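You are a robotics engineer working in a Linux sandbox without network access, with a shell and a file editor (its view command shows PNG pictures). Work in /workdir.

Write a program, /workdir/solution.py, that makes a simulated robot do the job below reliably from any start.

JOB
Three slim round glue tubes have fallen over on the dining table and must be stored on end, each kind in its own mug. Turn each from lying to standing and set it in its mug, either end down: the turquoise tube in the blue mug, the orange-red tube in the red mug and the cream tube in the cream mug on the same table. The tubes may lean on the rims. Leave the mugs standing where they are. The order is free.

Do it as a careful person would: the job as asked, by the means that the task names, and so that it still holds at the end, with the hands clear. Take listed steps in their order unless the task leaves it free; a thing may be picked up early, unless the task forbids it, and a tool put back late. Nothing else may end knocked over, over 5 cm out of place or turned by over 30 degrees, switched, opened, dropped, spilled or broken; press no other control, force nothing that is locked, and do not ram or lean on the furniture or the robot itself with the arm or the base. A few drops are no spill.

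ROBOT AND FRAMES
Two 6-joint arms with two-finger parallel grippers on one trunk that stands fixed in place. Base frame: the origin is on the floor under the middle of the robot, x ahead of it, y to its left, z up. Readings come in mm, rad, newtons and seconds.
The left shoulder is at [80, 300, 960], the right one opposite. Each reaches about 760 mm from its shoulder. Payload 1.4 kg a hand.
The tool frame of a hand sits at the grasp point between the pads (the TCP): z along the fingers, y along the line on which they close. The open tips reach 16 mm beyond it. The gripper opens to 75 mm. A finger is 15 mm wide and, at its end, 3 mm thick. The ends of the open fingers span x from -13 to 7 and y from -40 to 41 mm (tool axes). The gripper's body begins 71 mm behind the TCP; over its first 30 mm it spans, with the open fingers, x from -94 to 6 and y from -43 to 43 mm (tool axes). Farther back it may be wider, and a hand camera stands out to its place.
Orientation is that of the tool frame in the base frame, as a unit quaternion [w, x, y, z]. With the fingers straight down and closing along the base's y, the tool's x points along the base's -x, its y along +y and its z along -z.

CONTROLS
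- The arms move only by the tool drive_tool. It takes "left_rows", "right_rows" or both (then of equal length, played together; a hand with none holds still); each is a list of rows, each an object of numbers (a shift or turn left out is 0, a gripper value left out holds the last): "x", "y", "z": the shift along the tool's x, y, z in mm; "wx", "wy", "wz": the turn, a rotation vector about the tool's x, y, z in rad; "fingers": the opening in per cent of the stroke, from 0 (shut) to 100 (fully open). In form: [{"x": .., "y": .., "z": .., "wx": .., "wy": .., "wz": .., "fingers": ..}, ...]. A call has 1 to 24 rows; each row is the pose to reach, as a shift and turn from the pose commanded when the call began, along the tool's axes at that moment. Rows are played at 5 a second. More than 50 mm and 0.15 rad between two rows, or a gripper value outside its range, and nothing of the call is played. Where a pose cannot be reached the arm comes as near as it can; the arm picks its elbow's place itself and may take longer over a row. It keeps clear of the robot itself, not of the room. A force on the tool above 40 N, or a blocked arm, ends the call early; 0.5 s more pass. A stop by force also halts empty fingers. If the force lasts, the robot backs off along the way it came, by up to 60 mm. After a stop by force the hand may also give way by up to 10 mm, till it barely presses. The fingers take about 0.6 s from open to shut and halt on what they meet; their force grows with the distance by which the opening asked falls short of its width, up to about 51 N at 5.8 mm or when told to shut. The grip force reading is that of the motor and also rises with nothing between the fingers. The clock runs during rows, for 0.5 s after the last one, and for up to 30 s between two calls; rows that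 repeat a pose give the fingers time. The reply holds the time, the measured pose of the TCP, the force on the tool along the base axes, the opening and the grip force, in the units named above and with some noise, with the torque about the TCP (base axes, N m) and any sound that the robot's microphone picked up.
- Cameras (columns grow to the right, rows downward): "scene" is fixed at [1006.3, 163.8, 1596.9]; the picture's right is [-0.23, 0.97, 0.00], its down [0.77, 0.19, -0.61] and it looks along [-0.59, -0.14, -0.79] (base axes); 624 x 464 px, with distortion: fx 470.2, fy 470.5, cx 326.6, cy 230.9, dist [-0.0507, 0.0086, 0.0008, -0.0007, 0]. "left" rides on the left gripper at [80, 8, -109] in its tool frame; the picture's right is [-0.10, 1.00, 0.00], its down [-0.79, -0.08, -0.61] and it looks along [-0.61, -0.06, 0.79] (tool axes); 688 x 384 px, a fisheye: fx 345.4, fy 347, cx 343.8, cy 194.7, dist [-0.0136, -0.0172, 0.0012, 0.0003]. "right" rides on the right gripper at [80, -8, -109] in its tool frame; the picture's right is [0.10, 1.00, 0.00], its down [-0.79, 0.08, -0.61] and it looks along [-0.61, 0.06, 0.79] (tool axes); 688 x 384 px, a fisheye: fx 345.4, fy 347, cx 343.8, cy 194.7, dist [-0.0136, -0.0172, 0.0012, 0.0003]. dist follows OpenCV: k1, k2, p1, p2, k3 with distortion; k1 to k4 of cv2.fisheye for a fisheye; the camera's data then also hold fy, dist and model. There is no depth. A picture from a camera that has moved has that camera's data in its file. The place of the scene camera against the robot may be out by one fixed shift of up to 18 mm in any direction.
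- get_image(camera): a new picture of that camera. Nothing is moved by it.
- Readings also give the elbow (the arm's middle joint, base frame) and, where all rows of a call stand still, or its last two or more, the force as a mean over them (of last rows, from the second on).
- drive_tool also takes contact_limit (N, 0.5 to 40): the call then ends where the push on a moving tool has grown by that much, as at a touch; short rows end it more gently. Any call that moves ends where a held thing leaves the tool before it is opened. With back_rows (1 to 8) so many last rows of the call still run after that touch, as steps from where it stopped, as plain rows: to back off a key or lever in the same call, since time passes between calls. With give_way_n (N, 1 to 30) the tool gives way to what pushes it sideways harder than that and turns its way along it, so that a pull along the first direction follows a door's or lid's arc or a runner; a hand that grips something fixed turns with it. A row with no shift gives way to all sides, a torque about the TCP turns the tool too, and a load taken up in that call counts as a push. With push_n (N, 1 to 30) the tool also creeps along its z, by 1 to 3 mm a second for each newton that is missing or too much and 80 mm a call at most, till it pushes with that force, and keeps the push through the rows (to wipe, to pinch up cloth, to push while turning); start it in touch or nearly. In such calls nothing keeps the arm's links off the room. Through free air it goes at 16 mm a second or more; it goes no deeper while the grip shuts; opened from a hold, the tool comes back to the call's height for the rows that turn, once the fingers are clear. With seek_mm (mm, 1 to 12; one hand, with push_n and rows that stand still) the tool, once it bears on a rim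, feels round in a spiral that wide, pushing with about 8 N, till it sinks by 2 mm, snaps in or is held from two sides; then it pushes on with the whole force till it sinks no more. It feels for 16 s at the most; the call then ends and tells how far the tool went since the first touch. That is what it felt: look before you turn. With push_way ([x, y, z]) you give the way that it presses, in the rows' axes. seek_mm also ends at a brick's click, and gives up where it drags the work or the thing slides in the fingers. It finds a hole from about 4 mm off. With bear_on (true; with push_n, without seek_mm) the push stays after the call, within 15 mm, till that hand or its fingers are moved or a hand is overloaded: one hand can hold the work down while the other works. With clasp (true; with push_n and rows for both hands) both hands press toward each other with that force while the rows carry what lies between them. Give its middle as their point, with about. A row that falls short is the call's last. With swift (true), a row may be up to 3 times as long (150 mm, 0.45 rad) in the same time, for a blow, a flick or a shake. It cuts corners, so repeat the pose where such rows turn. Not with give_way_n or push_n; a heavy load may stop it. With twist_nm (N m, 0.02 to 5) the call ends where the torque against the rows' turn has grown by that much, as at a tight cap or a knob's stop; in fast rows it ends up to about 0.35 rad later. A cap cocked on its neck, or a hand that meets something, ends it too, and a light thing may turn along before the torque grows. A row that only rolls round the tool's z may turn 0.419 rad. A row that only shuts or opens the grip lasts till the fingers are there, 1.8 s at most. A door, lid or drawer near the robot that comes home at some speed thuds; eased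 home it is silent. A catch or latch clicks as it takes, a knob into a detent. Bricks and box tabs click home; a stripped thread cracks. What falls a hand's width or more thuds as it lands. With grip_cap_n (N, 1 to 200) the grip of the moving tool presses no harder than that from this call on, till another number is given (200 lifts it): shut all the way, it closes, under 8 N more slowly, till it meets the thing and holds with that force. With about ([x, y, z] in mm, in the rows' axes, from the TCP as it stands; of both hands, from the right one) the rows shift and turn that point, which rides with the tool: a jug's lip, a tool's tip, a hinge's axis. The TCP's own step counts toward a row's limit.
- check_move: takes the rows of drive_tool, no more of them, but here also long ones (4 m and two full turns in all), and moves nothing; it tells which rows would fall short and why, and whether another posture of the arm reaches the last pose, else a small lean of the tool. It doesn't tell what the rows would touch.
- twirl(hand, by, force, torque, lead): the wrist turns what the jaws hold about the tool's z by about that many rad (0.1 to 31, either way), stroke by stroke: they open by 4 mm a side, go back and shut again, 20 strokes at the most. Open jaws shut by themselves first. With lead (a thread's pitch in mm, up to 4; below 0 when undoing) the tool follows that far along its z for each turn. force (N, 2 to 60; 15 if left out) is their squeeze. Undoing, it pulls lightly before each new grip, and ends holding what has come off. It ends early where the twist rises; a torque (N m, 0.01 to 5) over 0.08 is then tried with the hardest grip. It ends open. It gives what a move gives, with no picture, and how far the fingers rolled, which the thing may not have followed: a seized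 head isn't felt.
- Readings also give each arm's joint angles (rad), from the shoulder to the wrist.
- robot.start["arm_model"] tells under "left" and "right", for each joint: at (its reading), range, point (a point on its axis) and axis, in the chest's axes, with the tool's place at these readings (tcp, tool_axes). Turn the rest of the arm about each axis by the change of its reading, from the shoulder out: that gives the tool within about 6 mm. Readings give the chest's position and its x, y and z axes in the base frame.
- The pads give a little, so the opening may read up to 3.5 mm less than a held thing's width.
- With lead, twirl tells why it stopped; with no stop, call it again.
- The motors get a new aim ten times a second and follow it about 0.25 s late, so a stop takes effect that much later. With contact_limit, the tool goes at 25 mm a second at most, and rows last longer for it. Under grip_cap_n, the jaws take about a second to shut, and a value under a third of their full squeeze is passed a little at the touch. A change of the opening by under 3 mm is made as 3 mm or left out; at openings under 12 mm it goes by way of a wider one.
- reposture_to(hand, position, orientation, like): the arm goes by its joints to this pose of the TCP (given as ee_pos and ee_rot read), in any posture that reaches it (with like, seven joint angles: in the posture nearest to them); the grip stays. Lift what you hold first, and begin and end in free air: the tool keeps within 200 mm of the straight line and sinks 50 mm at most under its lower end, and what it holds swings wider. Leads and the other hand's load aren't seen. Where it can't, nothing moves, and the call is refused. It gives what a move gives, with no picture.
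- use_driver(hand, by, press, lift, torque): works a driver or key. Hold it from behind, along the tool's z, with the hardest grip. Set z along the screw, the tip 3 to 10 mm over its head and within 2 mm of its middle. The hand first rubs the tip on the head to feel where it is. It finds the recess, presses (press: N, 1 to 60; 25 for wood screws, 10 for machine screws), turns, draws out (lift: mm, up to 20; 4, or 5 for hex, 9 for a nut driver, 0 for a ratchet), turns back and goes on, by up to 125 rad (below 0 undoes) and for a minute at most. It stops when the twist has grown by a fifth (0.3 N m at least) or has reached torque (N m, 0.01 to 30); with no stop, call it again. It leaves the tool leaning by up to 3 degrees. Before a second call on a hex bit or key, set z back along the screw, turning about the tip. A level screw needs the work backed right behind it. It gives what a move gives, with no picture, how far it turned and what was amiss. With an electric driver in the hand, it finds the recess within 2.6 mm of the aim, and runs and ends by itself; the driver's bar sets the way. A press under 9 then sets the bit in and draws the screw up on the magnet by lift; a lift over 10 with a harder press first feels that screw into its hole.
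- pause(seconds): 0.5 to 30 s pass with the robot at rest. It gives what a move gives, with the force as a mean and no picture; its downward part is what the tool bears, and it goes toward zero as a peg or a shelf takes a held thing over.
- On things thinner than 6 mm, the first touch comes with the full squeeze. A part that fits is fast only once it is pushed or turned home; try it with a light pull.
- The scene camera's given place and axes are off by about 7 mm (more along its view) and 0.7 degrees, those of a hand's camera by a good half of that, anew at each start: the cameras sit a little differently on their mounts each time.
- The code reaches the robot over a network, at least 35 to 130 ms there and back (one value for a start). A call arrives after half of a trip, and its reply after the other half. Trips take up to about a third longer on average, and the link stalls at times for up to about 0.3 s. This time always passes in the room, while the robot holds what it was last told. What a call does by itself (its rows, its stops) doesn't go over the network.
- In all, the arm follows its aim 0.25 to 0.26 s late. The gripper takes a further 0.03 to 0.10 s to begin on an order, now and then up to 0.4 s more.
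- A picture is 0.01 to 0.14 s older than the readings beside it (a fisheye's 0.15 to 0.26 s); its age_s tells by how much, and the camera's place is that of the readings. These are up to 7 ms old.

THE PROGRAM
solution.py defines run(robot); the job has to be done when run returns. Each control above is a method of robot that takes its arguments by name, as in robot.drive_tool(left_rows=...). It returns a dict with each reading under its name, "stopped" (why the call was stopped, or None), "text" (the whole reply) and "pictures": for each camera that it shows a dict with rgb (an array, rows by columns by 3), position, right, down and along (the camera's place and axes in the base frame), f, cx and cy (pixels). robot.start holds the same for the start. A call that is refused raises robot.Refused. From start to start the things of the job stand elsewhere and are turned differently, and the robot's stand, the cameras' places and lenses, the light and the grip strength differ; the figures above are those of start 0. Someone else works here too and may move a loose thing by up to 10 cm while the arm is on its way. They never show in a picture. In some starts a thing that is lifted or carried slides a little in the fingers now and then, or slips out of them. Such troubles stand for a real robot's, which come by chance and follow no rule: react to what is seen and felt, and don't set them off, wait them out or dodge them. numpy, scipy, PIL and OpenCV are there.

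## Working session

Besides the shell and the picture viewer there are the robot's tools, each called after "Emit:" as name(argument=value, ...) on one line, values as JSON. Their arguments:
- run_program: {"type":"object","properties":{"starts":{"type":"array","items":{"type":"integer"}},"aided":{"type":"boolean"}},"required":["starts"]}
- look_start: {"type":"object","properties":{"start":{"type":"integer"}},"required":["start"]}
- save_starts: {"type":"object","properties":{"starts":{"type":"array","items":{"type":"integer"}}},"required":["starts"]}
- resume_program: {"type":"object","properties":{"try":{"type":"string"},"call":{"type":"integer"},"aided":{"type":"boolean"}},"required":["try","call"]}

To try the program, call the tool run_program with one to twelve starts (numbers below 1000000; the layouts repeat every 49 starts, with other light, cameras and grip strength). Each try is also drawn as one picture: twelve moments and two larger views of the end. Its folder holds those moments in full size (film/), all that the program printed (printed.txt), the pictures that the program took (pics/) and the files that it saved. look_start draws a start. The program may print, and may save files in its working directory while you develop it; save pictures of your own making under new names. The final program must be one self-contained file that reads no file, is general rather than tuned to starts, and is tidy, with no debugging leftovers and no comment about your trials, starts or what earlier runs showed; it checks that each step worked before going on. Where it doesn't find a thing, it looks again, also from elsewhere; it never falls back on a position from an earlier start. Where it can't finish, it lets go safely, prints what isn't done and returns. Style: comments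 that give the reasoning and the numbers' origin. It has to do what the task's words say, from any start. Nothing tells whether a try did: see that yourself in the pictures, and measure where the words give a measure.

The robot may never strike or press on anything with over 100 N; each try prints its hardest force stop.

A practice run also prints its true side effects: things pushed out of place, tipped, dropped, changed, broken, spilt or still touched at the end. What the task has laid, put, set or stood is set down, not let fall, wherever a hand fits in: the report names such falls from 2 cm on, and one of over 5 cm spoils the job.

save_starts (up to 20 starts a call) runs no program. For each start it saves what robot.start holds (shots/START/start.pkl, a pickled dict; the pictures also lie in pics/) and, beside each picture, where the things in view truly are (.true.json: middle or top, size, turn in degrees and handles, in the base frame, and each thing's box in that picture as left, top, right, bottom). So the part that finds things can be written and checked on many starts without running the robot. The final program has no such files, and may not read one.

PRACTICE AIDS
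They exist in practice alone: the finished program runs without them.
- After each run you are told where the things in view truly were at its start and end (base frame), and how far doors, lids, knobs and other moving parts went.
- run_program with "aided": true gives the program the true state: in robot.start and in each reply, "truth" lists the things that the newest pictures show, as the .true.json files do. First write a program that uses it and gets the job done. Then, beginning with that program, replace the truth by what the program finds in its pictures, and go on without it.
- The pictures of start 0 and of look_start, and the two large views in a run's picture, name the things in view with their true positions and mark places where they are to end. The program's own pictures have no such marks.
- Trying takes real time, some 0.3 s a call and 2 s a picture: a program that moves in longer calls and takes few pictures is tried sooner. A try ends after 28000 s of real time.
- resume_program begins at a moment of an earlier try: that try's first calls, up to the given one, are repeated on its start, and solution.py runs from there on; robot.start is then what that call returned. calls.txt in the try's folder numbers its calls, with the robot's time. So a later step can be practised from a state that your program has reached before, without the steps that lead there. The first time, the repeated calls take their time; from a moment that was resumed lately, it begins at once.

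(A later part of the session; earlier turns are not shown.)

```bash
cd /workdir && cat src/e_plan.py src/f_eyes.py
```

```text
# A grip is the tube as the tool sees it: its centre, and its direction from the end that is to
# be on top. The long part lies on the camera's side, so that it hangs straight down once
# the wrist has pitched up. A hand that leans back as it grips still points down a little then.
LEAN_BACK = np.radians(np.arange(-10, 31, 5))
# 85 mm of the tube go into the mug; gripped 30 mm from its top, the fingers stay 25 mm over the rim.
INSET = 30.0
APPROACH = 60.0  # From this height over its grip the hand's camera takes the last look at a tube.
OVER = RIM + 60.0  # Height of the TCP at which the hand comes to a tube, with all of it over the rims.
HOVER = RIM + 30.0 - MUG_FLOOR  # How far over its seat the tube waits: its foot 30 mm over the rim.
AMPLE, ENOUGH = 20.0, 7.0  # Room to spare in mm, to things and to the joints' limits.


def grip(lean, inset):
    way = np.stack([np.cos(lean), np.zeros_like(lean), np.sin(lean)], -1)
    # With the fingertips on the table, the tube's axis lies 3 mm beyond the TCP.
    return (TUBE_LENGTH / 2 - inset)[..., None] * way + 3 * np.cross(way, [0, 1, 0]), way


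def holding(load, tube, side):
    """Pose of the tool that has its load just so, and closes along side."""
    axes = frame(tube[1], side) @ frame(load[1], np.array([0.0, 1.0, 0.0])).swapaxes(-1, -2)
    return tube[0] - rotate(axes, load[0]), axes


def at_table(load, poses):
    """Pose of the tool at a tube that lies at (x, y, heading)."""
    tube = lying(poses)
    return holding(load, tube, np.cross(tube[1], UP))


def at_mug(load, middle, bearing, lean):
    """Poses of the tool with the tube seated in the mug and hovering over it.

    The hand points along bearing. The foot may lean away from it, which saves reach; it then
    enters at the middle of the rim and drifts off by half the lean, to keep clear of both walls.
    """
    out = heading(bearing)
    way = np.sin(lean)[..., None] * out - np.cos(lean)[..., None] * UP
    drift = np.tan(lean)[..., None] * out * (RIM - MUG_FLOOR) / 2
    seat = MUG_FLOOR + TUBE_RADIUS * np.sin(lean)[..., None]
    foot = np.append(middle[:2], 0) + seat * UP
    place, axes = holding(load, (foot - TUBE_LENGTH / 2 * way, way), np.cross(UP, out))
    return place + drift, place + HOVER * UP, axes


def rate_table(hand, load, poses, room):
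    """Room to spare for taking up or laying down a tube there."""
    place, axes = at_table(load, poses)
    (low, low_ease), (high, high_ease) = (hand.solve(place + rise * UP, axes) for rise in (0, APPROACH))
    top = hand.raised(high, OVER)
    gaps = [room.gap(hand.balls(q, OPEN)) for q in (low, high, top)]
    return np.minimum(np.min([low_ease, high_ease, hand.ease(top)] + gaps, 0), AMPLE)


def plan_seat(hand, load, middle, room, stay=0.0):
    """Room to spare, bearing and lean of the best way to stand the load in a mug."""
    offset, lean = (a.ravel() for a in np.meshgrid(np.radians(np.arange(-60, 61, 10)), np.radians([0, 5, 10, 15])))
    bearing = np.arctan2(*(middle[:2] - hand.points[0, :2])[::-1]) + offset
    seated, hovering, axes = at_mug([part[..., None, :] for part in load], middle, bearing, lean)
    (low, low_ease), (high, high_ease) = (hand.solve(place, axes) for place in (seated, hovering))
    gaps = [room.gap(hand.balls(q, OPEN), TABLE) for q in (low, (low + high) / 2, high)]
    # A leaning tube leaves less play in the mug.
    play = (MUG_BORE - TUBE_RADIUS / np.cos(lean) - np.tan(lean) * (RIM - MUG_FLOOR) / 2) * 1.2
    spare = np.minimum(np.min([low_ease, high_ease] + gaps, 0), np.minimum(play, AMPLE))
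    best = (spare - 2 * np.abs(offset) - 10 * lean - stay * norm(high - hand.q)).argmax(-1)
    return np.take_along_axis(spare, best[..., None], -1)[..., 0], bearing[best], lean[best]


def plan_grip(hand, poses, middle, room):
    """For a tube at each of these poses: room to spare all through its job, its heading and the lean back."""
    loads = grip(LEAN_BACK, np.array(INSET))
    seat = plan_seat(hand, loads, middle, room)[0]
    ways = poses[:, None, None] + np.array([0, np.pi])[:, None, None] * [0, 0, 1]
    table = rate_table(hand, loads, ways, room)
    spare = np.minimum(table, seat).reshape(len(poses), -1)
    liking = 0.1 * (table + seat) - 2 * np.abs(LEAN_BACK - np.radians(15))
    best = (spare + liking.reshape(spare.shape)).argmax(1)
    end, lean = np.unravel_index(best, table.shape[1:])
    return spare[np.arange(len(poses)), best], poses[:, 2] + np.pi * end, LEAN_BACK[lean]


def free_poses(hands, pose, room, bare):
    """Poses near this one at which a tube can be laid: as it lies, or pointing at a shoulder.

    Bare holds points that are known to be on the table; so is then all between them.
    """
    spots = grid(20, pose, 250)
    angles = [np.full(len(spots), pose[2])] + [np.arctan2(*(spots - h.points[0, :2]).T[::-1]) for h in hands]
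    poses = np.vstack([np.column_stack([spots, angle]) for angle in angles])
    centre, way = lying(poses)
    corners = np.array([centre + along * way + across * np.cross(UP, way) for along in (-45, 45) for across in (-25, 25)])
    on_table = (Delaunay(bare).find_simplex(corners[..., :2]) >= 0).all(0)
    return poses[on_table & (room.gap(tube_balls((centre, way))) > AMPLE)]


def plan_shift(hands, pose, middle, room, bare):
    """How to lay a tube where it can be gripped for its mug: room to spare, hand, grip, from and to."""
    goals = free_poses(hands, pose, room, bare)
    if not len(goals):
        return None
    later = np.max([plan_grip(hand, goals, middle, room)[0] for hand in hands], 0)
    order = np.argsort(0.02 * norm(goals[:, :2] - pose[:2]) - later)[:20]
    goals, later = np.vstack([goals[order], goals[order] + [0, 0, np.pi]]), np.tile(later[order], 2)
    lean, inset = (a.ravel() for a in np.meshgrid(np.radians([-20, -10, 0, 10]), [75.0, 55.0, 95.0, 35.0, 115.0]))
    loads, plans = grip(lean, inset), []
    for hand in hands:
        there = np.minimum(rate_table(hand, loads, goals[:, None], room), later[:, None])
        for start in (pose, pose + [0, 0, np.pi]):
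            spare = np.minimum(there, rate_table(hand, loads, start, room))
            liking = (spare - 0.02 * norm(goals[:, None, :2] - pose[:2]) - 0.05 * np.abs(inset - 75)
                      - 3 * np.abs(lean) + np.cos(goals[:, 2:] - start[2]))
            i, k = np.unravel_index(liking.argmax(), liking.shape)
            plans.append((liking[i, k], spare[i, k], hand, (loads[0][k], loads[1][k]), start, goals[i]))
    return max(plans, key=lambda plan: plan[0])[1:]


def plan_watch(hand, spot, room, views):
    """A posture, clear of the room, from which the hand's camera sees this spot well, and otherwise than these views."""
    # The fingers fill the lower half of the picture: the spot is to lie 14 degrees over its middle.
    aim = hand.mount[1] @ unit(np.array([0, -0.25, 1]))

    def score(q):
        place, axes = hand.posed(q)[:2]
        ray = spot - place - rotate(axes, hand.mount[0])
        sight = spot - np.linspace(0.15, 0.9, 6)[:, None] * ray[:, None]
        apart = np.min([norm(unit(ray) - unit(spot - view.place)) for view in views], 0)
        # From 40 cm and 45 degrees it sees into a mug, the tube over it, and enough of the cloth.
        faults = [norm(unit(ray) - rotate(axes, aim)) / 0.08, (norm(ray) - 400) / 100,
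                  (unit(ray)[:, 2] + 0.7) / 0.12, axes[:, 2, 1] / 0.3, norm(q - hand.q) / 2, np.maximum(0.7 - apart, 0) / 0.15,
                  np.maximum(60 - room.gap(hand.balls(q, OPEN), RIM), 0) / 8, np.maximum(AMPLE - hand.ease(q), 0) / 5,
                  np.maximum(-room.gap(np.pad(sight, ((0, 0), (0, 0), (0, 1)), constant_values=15)), 0) / 15]
        return -np.square(faults).sum(0)

    return climb(score, hand.q, [0.5, 0.4, 0.4, 0.5, 0.5, 0.5], 16, 200)[0]


def gripper_solids(opening):
    """Corners of the fingers and the rail in the tool frame, 4 mm too wide for the camera's loose seat."""
    tip = list(itertools.product((-17, 11), (-4, 7), (20,)))
    root = list(itertools.product((-96, 12), (-4, 31), (-51, -75)))
    finger = np.array(tip + root) + [0, opening / 2, 0]
    return [finger, finger * [1, -1, 1], np.array(list(itertools.product((-98, 10), (-60, 60), (-67, -95))))]


class Eyes:
    """Takes pictures and puts them all into one frame.

    A hand's camera is some degrees off its readings and the scene camera some mm. But all of
    them see the same flat, patterned cloth: the first three pictures together set the scene
    camera right, and each later picture of a hand is matched with that first scene picture.
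    """

    def __init__(self, robot, hands):
        self.robot, self.hands = robot, hands
        self.scene_change, self.reference = np.zeros(6), None
        self.cloth = np.zeros((0, 2))  # Spots at which two cameras have seen the flat cloth.

    def shoot(self, camera):
        return View(self.robot.get_image(camera=camera)["pictures"][camera])

    def hide_robot(self, view, hands):
        for hand in hands:
            balls = hand.balls(hand.q, hand.opening)
            view.hide_balls(balls[:, :3], balls[:, 3] + 4)
        return view

    def from_scene(self):
        view = self.shoot("scene").moved(self.scene_change)
        view.hide_solid(SHELF)
        return self.hide_robot(view, self.hands)

    def from_hand(self, hand):
        view, (place, axes) = self.shoot(hand.side), hand.pose
        view.pivot, view.place, view.axes = place, place + axes @ hand.mount[0], axes @ hand.mount[1]
        for corners in gripper_solids(hand.opening):
            view.hide_solid(place + corners @ axes.T)
        return self.hide_robot(view, [other for other in self.hands if other is not hand])

    def look(self, hands):
        """Views from these hands and, last, from the scene camera."""
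        # A hand's picture is a quarter of a second old, so the arms rest first.
        reply = self.robot.pause(seconds=0.5)
        for hand in self.hands:
            hand.read(reply)
        views, scene = [self.from_hand(hand) for hand in hands], self.from_scene()
        if self.reference is None:
            self.scene_change, changes, spots = align(scene, views, scene_too=True, reaches=(70, 24, 8))
            self.reference = scene = scene.moved(self.scene_change)
            scene.pattern, scene.white = pattern_map(scene), cloth_white(scene)
        else:
            _, changes, spots = align(self.reference, views)
        self.cloth = np.vstack([self.cloth] + spots)
        scene.develop(carried_white(self.reference, scene))
        for i, (hand, change) in enumerate(zip(hands, changes)):
            if change is not None:
                views[i] = views[i].moved(change)
                # A hand that points down reads its height truly; what is off there is its camera's seat.
                hand.correct(views[i].pivot, views[i].axes @ hand.mount[1].T, keep_height=True)
            views[i].develop(carried_white(self.reference, views[i]))
        return views + [scene]
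```

```bash
cd /workdir && cat src/g_job.py
```

```text
ARMS_APART = np.array([0, 0, 0, 35.0])  # The robot lets its arms come no nearer than this.
GOOD = 12.0  # With less room to spare than this, a tube is first laid where it is easier to take.
GRIP = 30.0  # Newtons: holds a tube by its end, and is well under the fingers' full squeeze.
SURE_MUG, SURE_TUBE = 0.27, 0.42  # Scores that the cloth and the room don't reach by chance.


class Job:
    def __init__(self, robot):
        self.hands = [Hand(robot, "left"), Hand(robot, "right")]
        self.eyes = Eyes(robot, self.hands)
        self.mugs = {}  # Name: x, y and the heading of the handle.
        self.tubes = {}  # Name: x, y and heading of those that lie on the table.
        self.last_at = {}  # Name: where each tube lay last.
        self.released, self.stored = set(), set()  # Tubes let go in their mugs, and those seen there.
        self.shifts = dict.fromkeys(MUG_OF, 0)
        self.held = None
        self.trodden = np.zeros((0, 2))  # Where tubes have lain.

    def other(self, hand):
        return self.hands[hand is self.hands[0]]

    def room(self, hand, skip=None):
        posts = []
        for tube, mug in MUG_OF.items():
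            if mug in self.mugs:
                x, y, angle = self.mugs[mug]
                posts.append([x, y, MUG_RADIUS, RIM])
                if np.isnan(angle):
                    posts.append([x, y, MUG_HANDLE, RIM - 8])
                else:
                    posts += [[x + r * np.cos(angle), y + r * np.sin(angle), 12, RIM - 8] for r in (50, 66)]
                if tube in self.released:
                    # Leaning as far as it can, the tube's top reaches 55 mm from the middle.
                    posts.append([x, y, 55, MUG_FLOOR + TUBE_LENGTH])
            if tube in self.tubes and tube != skip:
                posts += [[x, y, r, z + r] for x, y, z, r in tube_balls(lying(self.tubes[tube]))]
        return Room(posts, self.other(hand).body() + ARMS_APART)

    def bare(self):
        """Points that span free table: the mugs, the tubes' places, and the flat cloth seen about those."""
        cloth = self.eyes.cloth
        close = norm(cloth[:, None] - self.trodden).min(1) < 110
        return np.vstack([self.trodden, cloth[close]] + [mug[:2] for mug in self.mugs.values()])

    def park(self, hands):
        """Takes hands back and to the side, where they hide nothing and their cameras see the table."""
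        for hand in hands:
            hand.rise()
        for hand in sorted(hands, key=lambda h: -h.pose[0][2]):
            out = heading(np.radians(-45.0 if hand.side == "left" else 45.0))
            axes = frame(-unit(out + 0.5 * UP), np.cross(UP, out))
            goal = hand.solve(np.array([340, 0.93 * hand.points[0, 1], 1000]), axes)[0]
            if norm(goal - hand.q) > 0.15:
                hand.travel(goal, self.room(hand))

    def watch(self, hand, spot, views, busy=np.zeros((0, 4))):
        """Points a free hand's camera at a spot from a new side, out of the way of these balls and of the scene camera."""
        sight = spot + np.arange(150, 450, 50)[:, None] * unit(self.eyes.reference.place - spot)
        room = self.room(hand)
        wider = Room(room.posts, join(room.balls, busy + ARMS_APART, np.pad(sight, ((0, 0), (0, 1)), constant_values=-20)))
        hand.travel(plan_watch(hand, spot, wider, views), room)

    def locate_mugs(self, views, lenient=1.0):
        """Finds the mugs again. Gives those that it saw, and the views less what the mugs hide."""
        seen, past = set(), [copy.copy(view) for view in views]
        for name in MUG_OF.values():
            known = self.mugs.get(name)
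            # Someone may move a thing by 10 cm.
            middle = refind(find_mug, views, name, known, lenient * SURE_MUG, None if known is None else 140)
            if middle is not None:
                seen.add(name)
                same = known is not None and norm(middle - known[:2]) < 15 and np.isfinite(known[2])
                self.mugs[name] = np.append(middle, known[2] if same else find_handle(views, name, middle))
        for view, middle in itertools.product(past, self.mugs.values()):
            view.hide_mug(middle)
        return seen, past

    def locate_tube(self, views, name, lenient):
        """Whether the tube is seen, lying on the table or standing in its mug."""
        def stands():
            if MUG_OF[name] not in self.mugs:
                return False
            score, twice = find_standing(views, name, self.mugs[MUG_OF[name]])
            # Once it has been seen there from two sides, one picture will do.
            return score > 0.25 * lenient and (twice or name in self.stored)

        if name not in self.released or not stands():
            table = [copy.copy(view) for view in views]
            if name in self.released:
                # From one side alone, a tube in its mug can pass for one that lies behind it.
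                for view in table:
                    view.hide_balls(at_height(self.mugs[MUG_OF[name]][None], RIM + 20), np.array([55.0]))
            pose = refind(find_lying, table, name, self.last_at.get(name), lenient * SURE_TUBE)
            if pose is not None:
                self.tubes[name] = self.last_at[name] = pose
                self.trodden = np.vstack([self.trodden, tube_balls(lying(pose))[::3, :2]])
                self.released.discard(name)
                self.stored.discard(name)
                return True
            if not stands():
                return False
        self.tubes.pop(name, None)
        self.released.add(name)
        self.stored.add(name)
        return True

    def survey(self):
        """Finds all things afresh; for one that doesn't show, each hand in turn looks from elsewhere."""
        self.park(self.hands)
        views, missing = self.eyes.look(self.hands), list(MUG_OF)
        for attempt in range(5):
            lenient = 1 - 0.04 * attempt  # The more pictures agree, the less each has to show.
            past = self.locate_mugs(views, lenient)[1]
            missing = [name for name in missing
                       if not self.locate_tube(past, name, lenient) or MUG_OF[name] not in self.mugs]
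            if not missing or attempt == 4:
                break
            name = missing[0]
            if name in self.released:
                spot = at_height(self.mugs[MUG_OF[name]], RIM)
            elif name in self.last_at and MUG_OF[name] in self.mugs:
                spot = at_height(self.last_at[name], TABLE)
            else:
                spot = np.array([(400, 650)[attempt // 2], 0, TABLE])
            hand = sorted(self.hands, key=lambda h: norm(spot - h.points[0]))[attempt % 2]
            self.watch(hand, spot, views)
            views += self.eyes.look([hand])[:1]
            self.park([hand])
        for name in missing:
            self.stored.discard(name)
            if MUG_OF[name] in self.mugs:
                self.tubes.pop(name, None)

    def come_over(self, hand, load, pose):
        """Brings a hand, above the rims, over where it is to grip or lay a tube, and gives the views from there."""
        place, axes = at_table(load, pose)
        hand.travel(hand.raised(hand.solve(place + APPROACH * UP, axes)[0], OVER), self.room(hand))
        return self.locate_mugs(self.eyes.look([hand]))[1]

    def come_near(self, hand, load, pose, name):
        """Lowers it from there to just over the tubes, unless a mug has been put in its way."""
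        if rate_table(hand, load, pose, self.room(hand, name)) < -5:
            raise Trouble(f"there is no room for the {hand.side} hand at the {name}")
        place, axes = at_table(load, pose)
        hand.swing(hand.solve(place + APPROACH * UP, axes)[0])

    def take(self, hand, name, load, pose):
        """Grips the tube that lies at this pose, and lifts it over the rims."""
        self.come_over(hand, load, pose)
        self.come_near(hand, load, pose, name)
        # The last look is the hand's own, so what is off in its readings drops out.
        now, score = find_lying(self.locate_mugs(self.eyes.look([hand]))[1], name, pose, 25)
        now[2] -= np.pi * np.round((now[2] - pose[2]) / np.pi)
        if score < 0.8 * SURE_TUBE or norm((now - pose) * [1, 1, 100]) > 25:
            raise Trouble(f"the {name} is not where it was")
        if rate_table(hand, load, now, self.room(hand, name)) < -5:
            raise Trouble(f"there is no room for the {hand.side} hand at the {name}")
        hand.touch_down(*at_table(load, now), 8)
        hand.fingers(0, grip_cap_n=GRIP)
        if not hand.holds():
            raise Trouble(f"the fingers did not close on the {name}")
        # The fingers have drawn the tube into their middle.
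        (place, axes), (centre, way) = hand.pose, lying(now)
        hand.load = (centre - place) @ axes * [1, 0, 1], unit(way @ axes * [1, 0, 1])
        self.held, self.last_at[name] = name, now
        del self.tubes[name]
        hand.rise()

    def lay(self, hand, pose):
        """Lays the held tube on the table."""
        self.come_over(hand, hand.load, pose)
        self.come_near(hand, hand.load, pose, self.held)
        hand.touch_down(*at_table(hand.load, pose), 12)
        self.tubes[self.held] = self.last_at[self.held] = pose
        hand.let_go()

    def sight_load(self, hand, name):
        """Measures the held tube and its mug in the same pictures, from two sides."""
        watcher, views = self.other(hand), []
        for attempt in range(3):
            (place, axes), (centre, way) = hand.pose, hand.load
            foot = place + axes @ (centre + TUBE_LENGTH / 2 * way)
            if attempt:
                self.watch(watcher, foot, views)
            views = views[:-1] + self.eyes.look([watcher])
            seen, past = self.locate_mugs(views)
            found = find_held(past, name, foot, axes @ way)
            if found and MUG_OF[name] in seen:
                break
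        else:
            raise Trouble(f"the {name} can't be made out over its mug")
        # A turn about the closing line is the tube's, between the pads; all else is the hand's.
        foot, down = found
        swung = unit(down @ axes * [1, 0, 1])
        hand.load = turn(np.cross(way, swung)) @ centre, swung
        axes = turn(np.cross(axes @ swung, down)) @ axes
        hand.correct(foot - axes @ (hand.load[0] + TUBE_LENGTH / 2 * swung), axes)

    def stand(self, hand, name):
        """Turns the held tube upright over its mug, centres it there by sight, and sets it down."""
        mug = MUG_OF[name]
        for sightings in range(8):
            room, middle = self.room(hand), self.mugs[mug]
            spare, bearing, lean = plan_seat(hand, hand.load, middle, room, stay=5.0 * bool(sightings))
            if spare < -5:
                raise Trouble(f"the {mug} can't be reached with this grip")
            seated, hovering, axes = at_mug(hand.load, middle, bearing, lean)
            (place, own), foot = hand.pose, hand.load[0] + TUBE_LENGTH / 2 * hand.load[1]
            # The mouth leaves 21 mm of play all round.
            miss = norm((hovering + axes @ foot - place - own @ foot) * [1, 1, 0.35])
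            if sightings and miss < 5 + 0.7 * sightings and norm(turn_between(own, axes)) < 0.1:
                break
            goal = hand.solve(hovering, axes)[0]
            if sightings:
                hand.travel(goal, room)
                hand.settle(hovering, axes)
            else:
                # Until it is measured, the tube may hang 35 mm lower than it should.
                hand.travel(hand.raised(goal, hovering[2] + 35), room)
            self.sight_load(hand, name)
        else:
            raise Trouble(f"the {name} could not be centred over its mug")
        hand.touch_down(seated, axes, 12)
        self.locate_mugs(self.eyes.look([self.other(hand)]))
        if norm(self.mugs[mug][:2] - middle[:2]) > 25:
            raise Trouble(f"the {mug} has been moved from under the {name}")
        self.released.add(name)
        hand.let_go()

    def store(self, hand, name, lean, pose):
        load, middle, room = grip(lean, np.array(INSET)), self.mugs[MUG_OF[name]], self.room(hand, name)
        _, bearing, tilt = plan_seat(hand, load, middle, room)
        seated, hovering, axes = at_mug(load, middle, bearing, tilt)
        place, own = at_table(load, pose)
        q = hand.solve(np.array([place, place + 130 * UP, hovering, seated]), np.array([own, own, axes, axes]))[0]
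        busy = hand.balls(np.vstack([q, (q[1] + q[2]) / 2]), OPEN).reshape(-1, 4)
        self.watch(self.other(hand), at_height(middle, RIM + 20), [self.eyes.reference], busy[busy[:, 3] > 18])
        self.take(hand, name, load, pose)
        self.stand(hand, name)

    def step(self):
        """Stores one tube, or lays it where it can be taken for that. False if nothing can be done."""
        def reach(name):
            return min(norm(self.mugs[MUG_OF[name]][:2] - hand.points[0, :2]) for hand in self.hands)

        # The farthest mug first: then no hand has to reach past a standing tube.
        names = sorted((name for name in self.tubes if MUG_OF[name] in self.mugs), key=reach, reverse=True)
        for least, name in itertools.product((ENOUGH, 0.0), names):
            pose, middle = self.tubes[name], self.mugs[MUG_OF[name]]
            plans = [[hand] + [part[0] for part in plan_grip(hand, pose[None], middle, self.room(hand, name))]
                     for hand in self.hands]
            hand, spare, angle, lean = max(plans, key=lambda p: p[1] - 0.01 * norm(middle[:2] - p[0].points[0, :2]))
            if spare < (GOOD if self.shifts[name] < 2 else least):
                shift = plan_shift(self.hands, pose, middle, Room(self.room(hand, name).posts), self.bare())
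                if shift and shift[0] > max(spare + 4, least):
                    _, hand, load, start, goal = shift
                    self.take(hand, name, load, start)
                    self.lay(hand, goal)
                    self.shifts[name] += 1
                    return True
            if spare >= least:
                self.store(hand, name, lean, np.append(pose[:2], angle))
                return True
        return False

    def clear_hands(self):
        """After trouble: a tube that is still held is laid down near where it was, and the fingers open."""
        for hand in self.hands:
            if hand.load:
                hand.rise()
                self.park([self.other(hand)])
                room, source = self.room(hand), self.last_at[self.held]
                goals = np.vstack([source, free_poses(self.hands, source, room, self.bare())])
                goals = np.vstack([goals, goals + [0, 0, np.pi]])
                liking = rate_table(hand, hand.load, goals, room) - 0.05 * norm(goals[:, :2] - source[:2])
                self.lay(hand, goals[liking.argmax()])
            elif hand.opening < OPEN - 5:
                hand.let_go()


def run(robot):
    job = Job(robot)
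    for turns_left in range(24, -1, -1):
        try:
            job.clear_hands()
            job.survey()
            if turns_left < 3 or not job.step():
                break
        except Trouble as trouble:
            print(f"Trouble: {trouble}.")
    for name, mug in MUG_OF.items():
        if name not in job.stored:
            print(f"Not done: the {name} was not seen to stand in the {mug}.")
```

```bash
cd /workdir && cat src/b_cam.py
```

```text
def sample(image, pixels):
    """Values of an image at an array of pixel places; zero outside of it."""
    flat = pixels.reshape(-1, 2).astype(np.float32)
    padded = np.pad(flat, ((0, 256 - len(flat) % 256), (0, 0))).reshape(-1, 256, 2)
    values = cv2.remap(image, padded, None, cv2.INTER_LINEAR).reshape(-1, *image.shape[2:])
    return values[:len(flat)].reshape(pixels.shape[:-1] + image.shape[2:])


def blur(image, sigma):
    return cv2.GaussianBlur(image, (0, 0), sigma)


class View:
    """A picture with the lens and the place of the camera that took it."""

    def __init__(self, picture):
        self.rgb = np.asarray(picture["rgb"], np.float32)
        self.place = np.array(picture["position"], float)
        axes = np.column_stack([picture["right"], picture["down"], picture["along"]])
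        self.axes = Rotation.from_matrix(axes).as_matrix()
        self.focal = np.array([picture["f"], picture.get("fy", picture["f"])])
        self.centre = np.array([picture["cx"], picture["cy"]])
        self.dist = np.array(picture.get("dist", np.zeros(5)), float)
        self.fisheye = picture.get("model") == "fisheye"
        self.pivot = self.place
        # How far each pixel sees before the robot is in the way. A fisheye is dark
        # beyond about 1 rad from its axis.
        self.depth = np.full(self.rgb.shape[:2], 5000, np.float32)
        if self.fisheye:
            rows, columns = np.indices(self.depth.shape)
            self.depth[np.hypot(columns - self.centre[0], rows - self.centre[1]) > 0.96 * self.focal[0]] = 0

    def moved(self, change):
        """The same picture with its camera shifted and turned about the pivot."""
        other, spin = copy.copy(self), turn(change[3:])
        other.pivot = self.pivot + change[:3]
        other.place = other.pivot + spin @ (self.place - self.pivot)
        other.axes = spin @ self.axes
        return other

    def project(self, points):
        x, y, z = np.moveaxis(((points - self.place) @ self.axes).astype(np.float32), -1, 0)
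        k = self.dist.astype(np.float32)
        if self.fisheye:
            r = np.hypot(x, y) + 1e-6
            t = np.minimum(np.arctan2(r, z), 1.4)
            s = t * t
            scale = t * (1 + s * (k[0] + s * (k[1] + s * (k[2] + s * k[3])))) / r
            u, v = x * scale, y * scale
        else:
            z = np.maximum(z, 0.5 * np.hypot(x, y) + 1e-6)
            x, y = x / z, y / z
            s = x * x + y * y
            scale = 1 + s * (k[0] + s * (k[1] + s * k[4]))
            u = x * scale + 2 * k[2] * x * y + k[3] * (s + 2 * x * x)
            v = y * scale + 2 * k[3] * x * y + k[2] * (s + 2 * y * y)
        return np.stack([u * self.focal[0] + self.centre[0], v * self.focal[1] + self.centre[1]], -1)

    def on_table(self, rays):
        way = rays @ self.axes.T
        return self.place + way * ((TABLE - self.place[2]) / np.minimum(way[:, 2:], -0.05))

    def sees(self, points, pixels=None):
        pixels = self.project(points) if pixels is None else pixels
        return sample(self.depth, pixels) > norm(points - self.place)

    def hide_balls(self, centres, radii):
        ranges = norm(centres - self.place)
        ahead = (centres - self.place) @ self.axes[:, 2] > 0.3 * ranges
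        pixels, sizes = self.project(centres).round().astype(int), 1.1 * self.focal[0] * radii / ranges
        cover = np.full_like(self.depth, 5000)
        for i in np.argsort(-ranges):
            if ahead[i]:
                cv2.circle(cover, pixels[i].tolist(), int(round(sizes[i])), float(ranges[i]), -1)
        self.depth = np.minimum(self.depth, cover)

    def hide_mug(self, middle):
        wall = MUG_RADIUS * heading(np.linspace(0, 2 * np.pi, 40, endpoint=False)) + np.append(middle[:2], 0)
        wall = (wall + np.arange(TABLE + 4, RIM, 6)[:, None, None] * UP).reshape(-1, 3)
        self.hide_balls(wall, np.full(len(wall), 4.5))

    def hide_solid(self, corners):
        """Hides the convex solid with these corners; its edges bend in a fisheye."""
        share = np.linspace(0, 1, 6)[:, None, None, None]
        pixels = self.project(corners[:, None] * share + corners[None] * (1 - share))
        cv2.fillConvexPoly(self.depth, cv2.convexHull(pixels.reshape(-1, 2).astype(np.int32)), 0)

    def develop(self, white):
        """Works out the colours, against the cloth's white, and the edges."""
        self.white = white
        log = np.log(blur(self.rgb, 0.7) / white + 0.06).astype(np.float32)
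        # Brightness, red against green, green against blue: as logarithms, the last
        # two stay the same in light and shade.
        self.colour = np.dstack([log.mean(-1), log[..., 0] - log[..., 1], log[..., 1] - log[..., 2]])
        weighted = self.colour * np.float32([1.0, 1.0, 1.5])
        dx, dy = (cv2.Sobel(weighted, -1, *order, scale=1 / 8) for order in ((1, 0), (0, 1)))
        xx, yy, xy = (dx * dx).sum(-1), (dy * dy).sum(-1), (dx * dy).sum(-1)
        # Each edge as the doubled angle of its gradient, with a length near 1 on its crest
        # however faint it is; 0.015 a pixel is about the grain.
        strongest = cv2.dilate(xx + yy, np.ones((3, 3))) + 0.015 ** 2
        self.edges = np.dstack([xx - yy, 2 * xy]) / strongest[..., None]
        self.soft_edges = 1.5 * blur(self.edges, 2.0 if self.fisheye else 1.2)

    def outline(self, points, tangents, edges):
        """From -1 to 1: how well an edge runs along each tangent; and whether it is in sight."""
        pixels = self.project(points)
        dx, dy = np.moveaxis(self.project(points + tangents) - pixels, -1, 0)
        found = sample(edges, pixels)
        fit = (found[..., 0] * (dy * dy - dx * dx) - found[..., 1] * 2 * dx * dy) / (dx * dx + dy * dy + 1e-9)
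        return fit, self.sees(points, pixels)

    def tint(self, points, likeness):
        pixels = self.project(points)
        return sample(likeness, pixels), self.sees(points, pixels)


MAP_STEP = 2.0
FEWEST_MATCHES = 15
MAP = np.stack(np.meshgrid(np.arange(150, 950, MAP_STEP), np.arange(-450, 500, MAP_STEP),
                           [TABLE], indexing="ij"), -1)[:, :, 0]


def cloth_white(view):
    """The white of the cloth: of all on the table, it is the brightest in blue."""
    spots = MAP[::3, ::3]
    values = sample(blur(view.rgb, 0.7), view.project(spots))[view.sees(spots)]
    values = values[values.max(1) < 252]
    low, high = np.percentile(values[:, 2], [85, 97])
    return np.median(values[(values[:, 2] >= low) & (values[:, 2] <= high)], 0)


def carried_white(scene, view):
    """The same white in another picture, from the part of the table that both show."""
    spots = MAP[::4, ::4].reshape(-1, 3)
    spots = spots[scene.sees(spots) & view.sees(spots) & (unit(view.place - spots)[:, 2] > 0.4)]
    if len(spots) < 100:
        return np.percentile(view.rgb[view.depth > 0].mean(-1), 90) * np.ones(3)
    theirs, ours = (sample(blur(v.rgb, 2), v.project(spots)) + 1 for v in (scene, view))
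    bright = theirs[:, 1] > np.median(theirs[:, 1])
    return scene.white * np.median(ours[bright] / theirs[bright], 0)


def pattern_map(view):
    """The table top as seen from above, in contrasts that don't depend on the light."""
    pixels = view.project(MAP)
    flat = blur(sample(np.log(blur(view.rgb, 1.0 if view.fisheye else 0.3) + 12), pixels), 0.7)
    seen = view.sees(MAP, pixels) & (unit(view.place - MAP)[..., 2] > 0.35)
    return flat - cv2.blur(flat, (19, 19)), seen


def peak(three):
    """Where the parabola through three values has its top, from the middle one."""
    return 0.5 * (three[2] - three[0]) / max(2 * three[1] - three[0] - three[2], 1e-6)


def match_pattern(scene, scene_map, view, reach):
    """Pairs of rays, each in its camera's axes, from this view and the scene's to the same spots of the cloth."""
    (ours, ours_seen), (theirs, theirs_seen) = pattern_map(view), scene_map
    half, reach = 13, int(reach / MAP_STEP)
    box = np.ones((2 * half + 1, 2 * half + 1), np.uint8)
    usable = cv2.erode(ours_seen.astype(np.uint8), box, borderValue=0) & theirs_seen
    usable &= cv2.blur((ours ** 2).sum(-1), box.shape) > 0.08 ** 2
    theirs = np.pad(theirs, ((reach, reach), (reach, reach), (0, 0)))
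    spots = np.argwhere(usable[::10, ::10]) * 10
    pairs = []
    for i, j in spots[::len(spots) // 200 + 1]:
        patch = ours[i - half:i + half + 1, j - half:j + half + 1]
        window = theirs[i - half:i + half + 2 * reach + 1, j - half:j + half + 2 * reach + 1]
        fit = cv2.matchTemplate(window, patch, cv2.TM_CCOEFF_NORMED)
        a, b = np.unravel_index(fit.argmax(), fit.shape)
        if fit[a, b] > 0.55 and 0 < min(a, b) and max(a, b) < 2 * reach:
            shift = [a - reach + peak(fit[a - 1:a + 2, b]), b - reach + peak(fit[a, b - 1:b + 2]), 0]
            pairs.append([MAP[i, j], MAP[i, j] + MAP_STEP * np.array(shift)])
    if len(pairs) < FEWEST_MATCHES:
        return []
    # Two maps of one plane differ by a homography; what stands on the table drops out.
    pairs = np.array(pairs)
    mapping, good = cv2.findHomography(pairs[:, 0, :2], pairs[:, 1, :2], cv2.RANSAC, 3.0)
    if mapping is None or good.sum() < FEWEST_MATCHES:
        return []
    return np.stack([unit(pairs[good[:, 0] > 0, i] - v.place) @ v.axes for i, v in enumerate((view, scene))], 1)


def match_widely(scene, scene_map, view, reach):
    """The same for a camera that may be aimed off by more than the reach covers."""
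    best = []
    for tilt in ((0, 0), (1, 0), (-1, 0), (0, 1), (0, -1)):
        if len(best) < 3 * FEWEST_MATCHES:
            aimed = view.moved(np.append(np.zeros(3), 0.1 * view.axes[:, :2] @ tilt))
            best = max(best, match_pattern(scene, scene_map, aimed, reach), key=len)
    return best


SCENE_DOUBT = np.array([12, 12, 12, 0.01, 0.01, 0.01])
HAND_DOUBT = np.array([5, 5, 5, 0.05, 0.05, 0.05])


def align(scene, views, scene_too=False, reaches=(60, 12)):
    """Changes of pose with which all pictures show the cloth in the same place, and the spots matched.

    A view that can't be matched gets None for its change.
    """
    doubt = np.concatenate([SCENE_DOUBT * (1 if scene_too else 1e-4)] + [HAND_DOUBT] * len(views))
    change = np.zeros(len(doubt))

    def posed(x):
        return [v.moved(c) for v, c in zip([scene] + views, (x * doubt).reshape(-1, 6))]

    def misfit(x):
        top, *rest = posed(x)
        gaps = [(v.on_table(m[:, 0]) - top.on_table(m[:, 1]))[:, :2].ravel() / 2.0
                for v, m in zip(rest, matches) if len(m)]
        return np.concatenate(gaps + [x])

    for reach in reaches:
        top, *rest = posed(change)
        scene_map = pattern_map(top) if scene_too else scene.pattern
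        match = match_widely if reach == reaches[0] else match_pattern
        matches = [match(top, scene_map, v, reach) for v in rest]
        change = least_squares(misfit, change, max_nfev=12).x
    scene_change, *changes = (change * doubt).reshape(-1, 6)
    spots = [scene.moved(scene_change).on_table(m[:, 1])[:, :2] for m in matches if len(m)]
    return scene_change, [c if len(m) else None for c, m in zip(changes, matches)], spots
```

```bash
cd /workdir && cat src/c_find.py
```

```text
def near(value, middle, width):
    return np.exp(-0.5 * ((value - middle) / width) ** 2)


def above(value, low, high):
    return np.clip((value - low) / (high - low), 0, 1)


def likeness(view, name):
    """From 0 to 1 for each pixel: how much it has the colour that the name begins with.

    The figures are the things' colours against the cloth's white (see View.develop), with
    margins for light and shade.
    """
    light, red, yellow = np.moveaxis(view.colour, -1, 0)
    if name.startswith("turquoise"):
        return above(-red, 0.25, 0.5) * near(yellow, 0.02, 0.15)
    if name.startswith(("orange-red", "red")):
        return above(red, 0.25, 0.5) * near(yellow, 0.2, 0.22)
    if name.startswith("blue"):
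        return above(-yellow, 0.02, 0.14) * above(-red, -0.15, -0.03)
    if name.startswith("cream"):
        # Lit from the front it is the brightest thing there is, and overexposed it loses its tint.
        tint = near(red, 0.03, 0.06) * near(yellow, 0.08, 0.12) * above(light, -1.1, -0.5)
        return np.maximum(tint, above(view.rgb.min(-1), 215, 235))
    return near(red, 0.04, 0.06) * near(yellow, 0.1, 0.1) * above(light, -1.9, -1.4)  # A mug's lining.


def average(value, seen):
    """Mean over the last axis of what is in sight; it fades when under half of it is."""
    return (value * seen).sum(-1) / np.maximum(seen.sum(-1), 0.5 * seen.shape[-1])


def rating(value, seen):
    return average(value, seen), seen.mean(-1)


class Clues:
    """What one picture says for the named thing, at any number of poses at once.

    A rating is a score, up to 1, and the share of the thing that is in sight. A soft rating
    takes fewer points on blurred maps: it is for coarse searches.
    """

    def __init__(self, view, name):
        self.view, self.name = view, name
        colour = likeness(view, name).astype(np.float32)
        self.maps = {False: (view.edges, colour), True: (view.soft_edges, blur(colour, 1.0))}

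    def colour(self, points):
        return rating(*self.view.tint(points, self.maps[True][1]))


class TubeClues(Clues):
    def flanks(self, line, way, soft=True):
        """The weaker and the stronger of the two edges beside points on a tube's axis."""
        side = TUBE_RADIUS * unit(np.cross(way, line[:, :1] - self.view.place))
        return np.sort([average(*self.view.outline(line + s * side, way, self.maps[soft][0])) for s in (1, -1)], 0)

    def stands_out(self, inner, outer, colour):
        """How far the tube's colour ends between these points."""
        alike, seen = self.view.tint(outer, colour)
        if self.name.startswith("cream"):
            # The white of the cloth passes for cream too, but side by side the tube is 0.05 yellower.
            own, other = (self.view.tint(points, self.view.colour)[0][..., 2] for points in (inner, outer))
            alike = alike * above(other - own, -0.035, -0.01)
        return average(1 - alike, seen)

    def rate(self, tip, way, length=TUBE_LENGTH, soft=False):
        """Rates a tube from one end over this length; the other end counts if that is all of it."""
        view, (edges, colour) = self.view, self.maps[soft]
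        tip, way = tip[:, None], way[:, None]
        side = unit(np.cross(way, tip - view.place))
        front = np.cross(way, side)
        line = tip + np.linspace(9, length - 9, int(length / (25 if soft else 10)) + 1)[:, None] * way
        inner = [line + s * TUBE_RADIUS * side for s in (0.65, -0.65)]
        inside, seen = rating(*view.tint(np.concatenate(inner, 1), colour))
        beside = np.minimum(*(self.stands_out(points, 2.15 * points - 1.15 * line, colour) for points in inner))
        weak, strong = self.flanks(line, way, soft)
        # A tube is plain: no edge runs across it, as those of the cloth's pattern would.
        across, plain = view.outline(line, way, edges)
        arc = np.array([-0.5, 0.5] if soft else [-0.9, -0.45, 0, 0.45, 0.9])[:, None]
        ends = []
        for end, out in [(tip, -way), (tip + length * way, way)][:1 + (length == TUBE_LENGTH)]:
            # The outline is the near half of an end that faces away, else the far half.
            # The ends are rounded off by about 1 mm.
            half = -front * np.sign(((view.place - end) * out).sum(-1, keepdims=True))
            edge = end - 0.5 * out + (TUBE_RADIUS - 1) * (np.cos(arc) * half + np.sin(arc) * side)
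            sharp = average(*view.outline(edge, np.cos(arc) * side - np.sin(arc) * half, edges))
            filled = view.tint(edge - 5 * out, colour)[0].mean(-1)
            ends.append(filled * (0.5 * sharp + 0.5 * self.stands_out(edge - 5 * out, edge + 5 * out, colour)))
        shape = 0.3 * weak + 0.15 * strong + 0.2 * beside + 0.35 * np.mean(ends, 0)
        return inside * (0.1 + 0.9 * shape) - average(np.maximum(-across, 0), plain), seen


class MugClues(Clues):
    # The glaze of the rim against the grey-brown lining: bluer, redder or lighter, in steps
    # of about what is left of the difference on a rim under two pixels wide.
    RIM_CONTRAST = {"blue mug": (0, 0, -8), "red mug": (0, 7, 0), "cream mug": (4, 0, 0)}
    # Points along the middle of the handle, from the mug's axis and over the table.
    HANDLE = np.array([[50, 81], [58, 80], [65, 77], [70, 68], [71, 58], [71, 48], [68, 39], [61, 32], [52, 27]])

    def __init__(self, view, name):
        super().__init__(view, name)
        self.mark = view.colour @ np.float32(self.RIM_CONTRAST[name])
        tube = next(tube for tube, mug in MUG_OF.items() if mug == name)
        self.content = np.maximum(likeness(view, "lining"), 0.8 * likeness(view, tube)).astype(np.float32)

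    def wall(self, rim, shares, drops):
        """Points under the rim, at these shares of the way from the wall's front to its outlines."""
        towards = self.view.place - rim
        facing = np.arctan2(towards[..., 1], towards[..., 0])
        spread = np.arccos(np.minimum(MUG_RADIUS / norm(towards[..., :2]), 1))
        return np.concatenate([rim + MUG_RADIUS * heading(facing + s * spread) - np.outer(drops, UP) for s in shares], 1)

    def glaze(self, rim):
        return self.colour(self.wall(rim[:, None], [0], [15, 50]))

    def rate(self, rim, soft=False):
        view, (edges, colour) = self.view, self.maps[soft]
        rim, angles = rim[:, None], np.linspace(0, 2 * np.pi, 12 if soft else 32, endpoint=False)
        out, along, drops = heading(angles), heading(angles + np.pi / 2), np.linspace(12, 70, 3 if soft else 6)
        (top, seen), (within, _) = (view.tint(rim + radius * out, self.mark) for radius in (37, 30))
        # Dark leaves on the cloth make such rings too, but they are green.
        ring = average(np.clip(top - within, -0.2, 1) * above(view.tint(rim + 29 * out, view.colour)[0][..., 1], -0.1, -0.02), seen)
        bore, lip = (average(*view.outline(rim + radius * out, along, edges)) for radius in (MUG_BORE, MUG_RADIUS))
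        sides = average(*view.outline(self.wall(rim, [1, -1], drops), UP, edges))
        content = average(*view.tint(rim + 24 * out[::2], self.content))
        glaze = average(*view.tint(self.wall(rim, [-0.6, 0, 0.6], drops[:-1]), colour))
        shape = 0.4 * ring + 0.25 * bore + 0.15 * lip + 0.2 * sides
        # A flat view shows little of the mouth, and counts for less.
        steep = above(unit(view.place - rim[:, 0])[:, 2], -0.1, 0.6)
        return shape * (0.5 + 0.5 * content) * np.minimum(0.1 + 1.3 * glaze, 1), seen.mean(-1) * steep

    def handle(self, middle, angles):
        """Rates a handle at each heading, where it is seen past the mug and not against it."""
        view, (edges, colour) = self.view, self.maps[False]
        base = np.append(middle[:2], TABLE)
        points = base + self.HANDLE[:, :1] * heading(angles)[:, None] + self.HANDLE[:, 1:] * UP
        along, ray = unit(np.gradient(points, axis=1)), unit(points - view.place)
        side = 5 * unit(np.cross(along, ray))
        sides = np.mean([view.outline(points + s * side, along, edges)[0] for s in (1, -1)], 0)
        glaze, seen = view.tint(points, colour)
        axis = base + np.linspace(0, RIM - TABLE, 6)[:, None, None, None] * UP
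        backed = norm(np.cross(axis - view.place, ray)).min(0) < MUG_RADIUS
        seen &= ~backed | (norm(points - view.place) < norm(axis - view.place).min(0))
        return rating(np.where(backed, 0.7 * sides, 0.25 + 0.75 * sides) * glaze, seen)


def pooled(ratings):
    """One score from those of several pictures, each as far as it has the thing in sight."""
    scores, seen = np.swapaxes(ratings, 0, 1)
    return (scores * seen ** 2).sum(0) / ((seen ** 2).sum(0) + 0.1)


def best_of(score, poses, spread):
    """The best pose and its score: of many rough ones, the few best that lie apart are refined."""
    fits, values = [(np.zeros(len(spread)), -1.0)], score(poses, True) if len(poses) else []
    while len(poses) and len(fits) < 5:
        start = poses[values.argmax()]
        fits.append(climb(score, start, spread, 6, 25 * len(spread) + 25))
        far = norm((poses - start) / spread) > 5
        poses, values = poses[far], values[far]
    return max(fits, key=lambda fit: fit[1])


def grid(step, about=None, reach=None):
    """Places (x, y) all over the table, or within reach of one."""
    spots = MAP[::int(step / MAP_STEP), ::int(step / MAP_STEP), :2].reshape(-1, 2)
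    return spots if about is None else spots[norm(spots - about[:2]) < reach]


def at_height(spots, height):
    return np.concatenate([spots[..., :2], np.full_like(spots[..., :1], height)], -1)


def lying(poses):
    """Middles and axes of tubes that lie on the table at (x, y, heading)."""
    return at_height(poses, TABLE + TUBE_RADIUS), heading(poses[..., 2])


def find_mug(views, name, about=None, reach=None):
    """The middle (x, y) of a mug, and its score."""
    clues = [MugClues(view, name) for view in views]
    spots = grid(4, about, reach)
    spots = spots[pooled([clue.glaze(at_height(spots, RIM)) for clue in clues]) > 0.2]
    return best_of(lambda spots, soft=False: pooled([clue.rate(at_height(spots, RIM), soft) for clue in clues]),
                   spots, np.array([3.0, 3.0]))


def find_handle(views, name, middle):
    """The heading of a mug's handle; nan unless it is clear."""
    angles = np.radians(np.arange(0, 360, 4))
    scores = pooled([MugClues(view, name).handle(middle, angles) for view in views])
    best = scores.argmax()
    rival = scores[np.cos(angles - angles[best]) < 0.8].max()
    return angles[best] if scores[best] > max(0.2, rival + 0.1) else np.nan


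def find_lying(views, name, about=None, reach=None):
    """The pose (x, y, heading) of a lying tube, and its score."""
    clues = [TubeClues(view, name) for view in views]

    def score(poses, soft=False):
        centre, way = lying(poses)
        return pooled([clue.rate(centre - TUBE_LENGTH / 2 * way, way, soft=soft) for clue in clues])

    # Cheap sieves first: the colour at the middle, then colour and flanks at three places.
    spots, angles = grid(6, about, reach), np.radians(np.arange(0, 180, 6))
    spots = spots[pooled([clue.colour(at_height(spots[:, None], TABLE + TUBE_RADIUS)) for clue in clues]) > 0.25]
    poses = np.column_stack([np.repeat(spots, len(angles), 0), np.tile(angles, len(spots))])
    centre, way = lying(poses)
    line = centre[:, None] + np.array([-55, 0, 55])[:, None] * way[:, None]
    colours = np.array([clue.colour(line) for clue in clues])
    keep = pooled(colours) > 0.3
    flanks = pooled([(colour * clue.flanks(line[keep], way[keep, None])[0], seen)
                     for clue, (colour, seen) in zip(clues, colours[..., keep])])
    return best_of(score, poses[keep][np.argsort(-flanks)[:3000]], np.array([4, 4, 0.04]))


def refind(find, views, name, known, sure, reach=None):
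    """Where a thing is, or None: it is looked for where it was, and then farther afield."""
    pose, score = (None, 0.0) if known is None else find(views, name, known, 20)
    if score < 1.2 * sure:
        # To be believed to have moved, it must show clearly better at the new place.
        other, better = find(views, name, known if reach else None, reach)
        if better > max(sure, score + 0.12):
            return other
    return pose if score > 0.75 * sure else None


def witnessed(clues, tip, way, length):
    """Whether two pictures show the tube just there, from directions 25 degrees apart or more."""
    rays = [unit(tip - clue.view.place) for clue in clues if np.multiply(*clue.rate(tip[None], way[None], length)) > 0.2]
    return any(a @ b < 0.9 for a, b in itertools.combinations(rays, 2))


def find_standing(views, name, middle):
    """The score of a tube that stands in the mug, and whether two pictures bear it out."""
    clues = [TubeClues(view, name) for view in views]
    play, shown = MUG_BORE - TUBE_RADIUS, TUBE_LENGTH - (RIM - MUG_FLOOR)

    def tube(offsets):
        """Its top and its direction, from where its axis crosses the mug's floor and its mouth."""
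        foot, mouth = (at_height(middle[:2] + offsets[..., i:i + 2], z) for i, z in ((0, MUG_FLOOR), (2, RIM)))
        way = unit(foot - mouth)
        return foot - (TUBE_LENGTH + TUBE_RADIUS * norm(way[..., :2]))[..., None] * way, way

    def score(offsets, soft=False):
        beyond = np.maximum(norm(offsets.reshape(-1, 2, 2)) - play - 4, 0).sum(-1)
        return pooled([clue.rate(*tube(offsets), shown, soft) for clue in clues]) - 0.03 * beyond

    ways = heading(np.radians(np.arange(0, 360, 8)))[:, :2]
    offsets = np.vstack([np.hstack([foot * ways, mouth * ways]) for foot, mouth in ((-1, 1), (0, 1), (1, 1), (0, 0.4))])
    offsets, value = best_of(score, play * offsets, np.array([5.0, 5.0, 3.0, 3.0]))
    return value, witnessed(clues, *tube(offsets), shown)


def find_held(views, name, foot, way):
    """The foot of a tube that hangs from a hand about here, and the direction down to it; or None."""
    clues = [TubeClues(view, name) for view in views]
    # A hand is up to 3 cm off its readings, and a tube may swing 15 degrees between the pads.
    doubt, shown = np.array([18, 18, 18, 0.12, 0.12]), 100

    def tube(changes):
        down = unit(way + at_height(changes[..., 3:], 0))
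        return foot + changes[..., :3] + shown / 2 * (down - way), -down

    def score(changes, soft=False):
        return pooled([clue.rate(*tube(changes), shown, soft) for clue in clues]) - 0.008 * norm(changes / doubt) ** 2

    changes = np.random.default_rng(0).standard_normal((12000, 5)) * doubt
    tip, up = tube(best_of(score, changes, doubt / 3.5)[0])
    return (tip, -up) if witnessed(clues, tip, up, shown) else None
```

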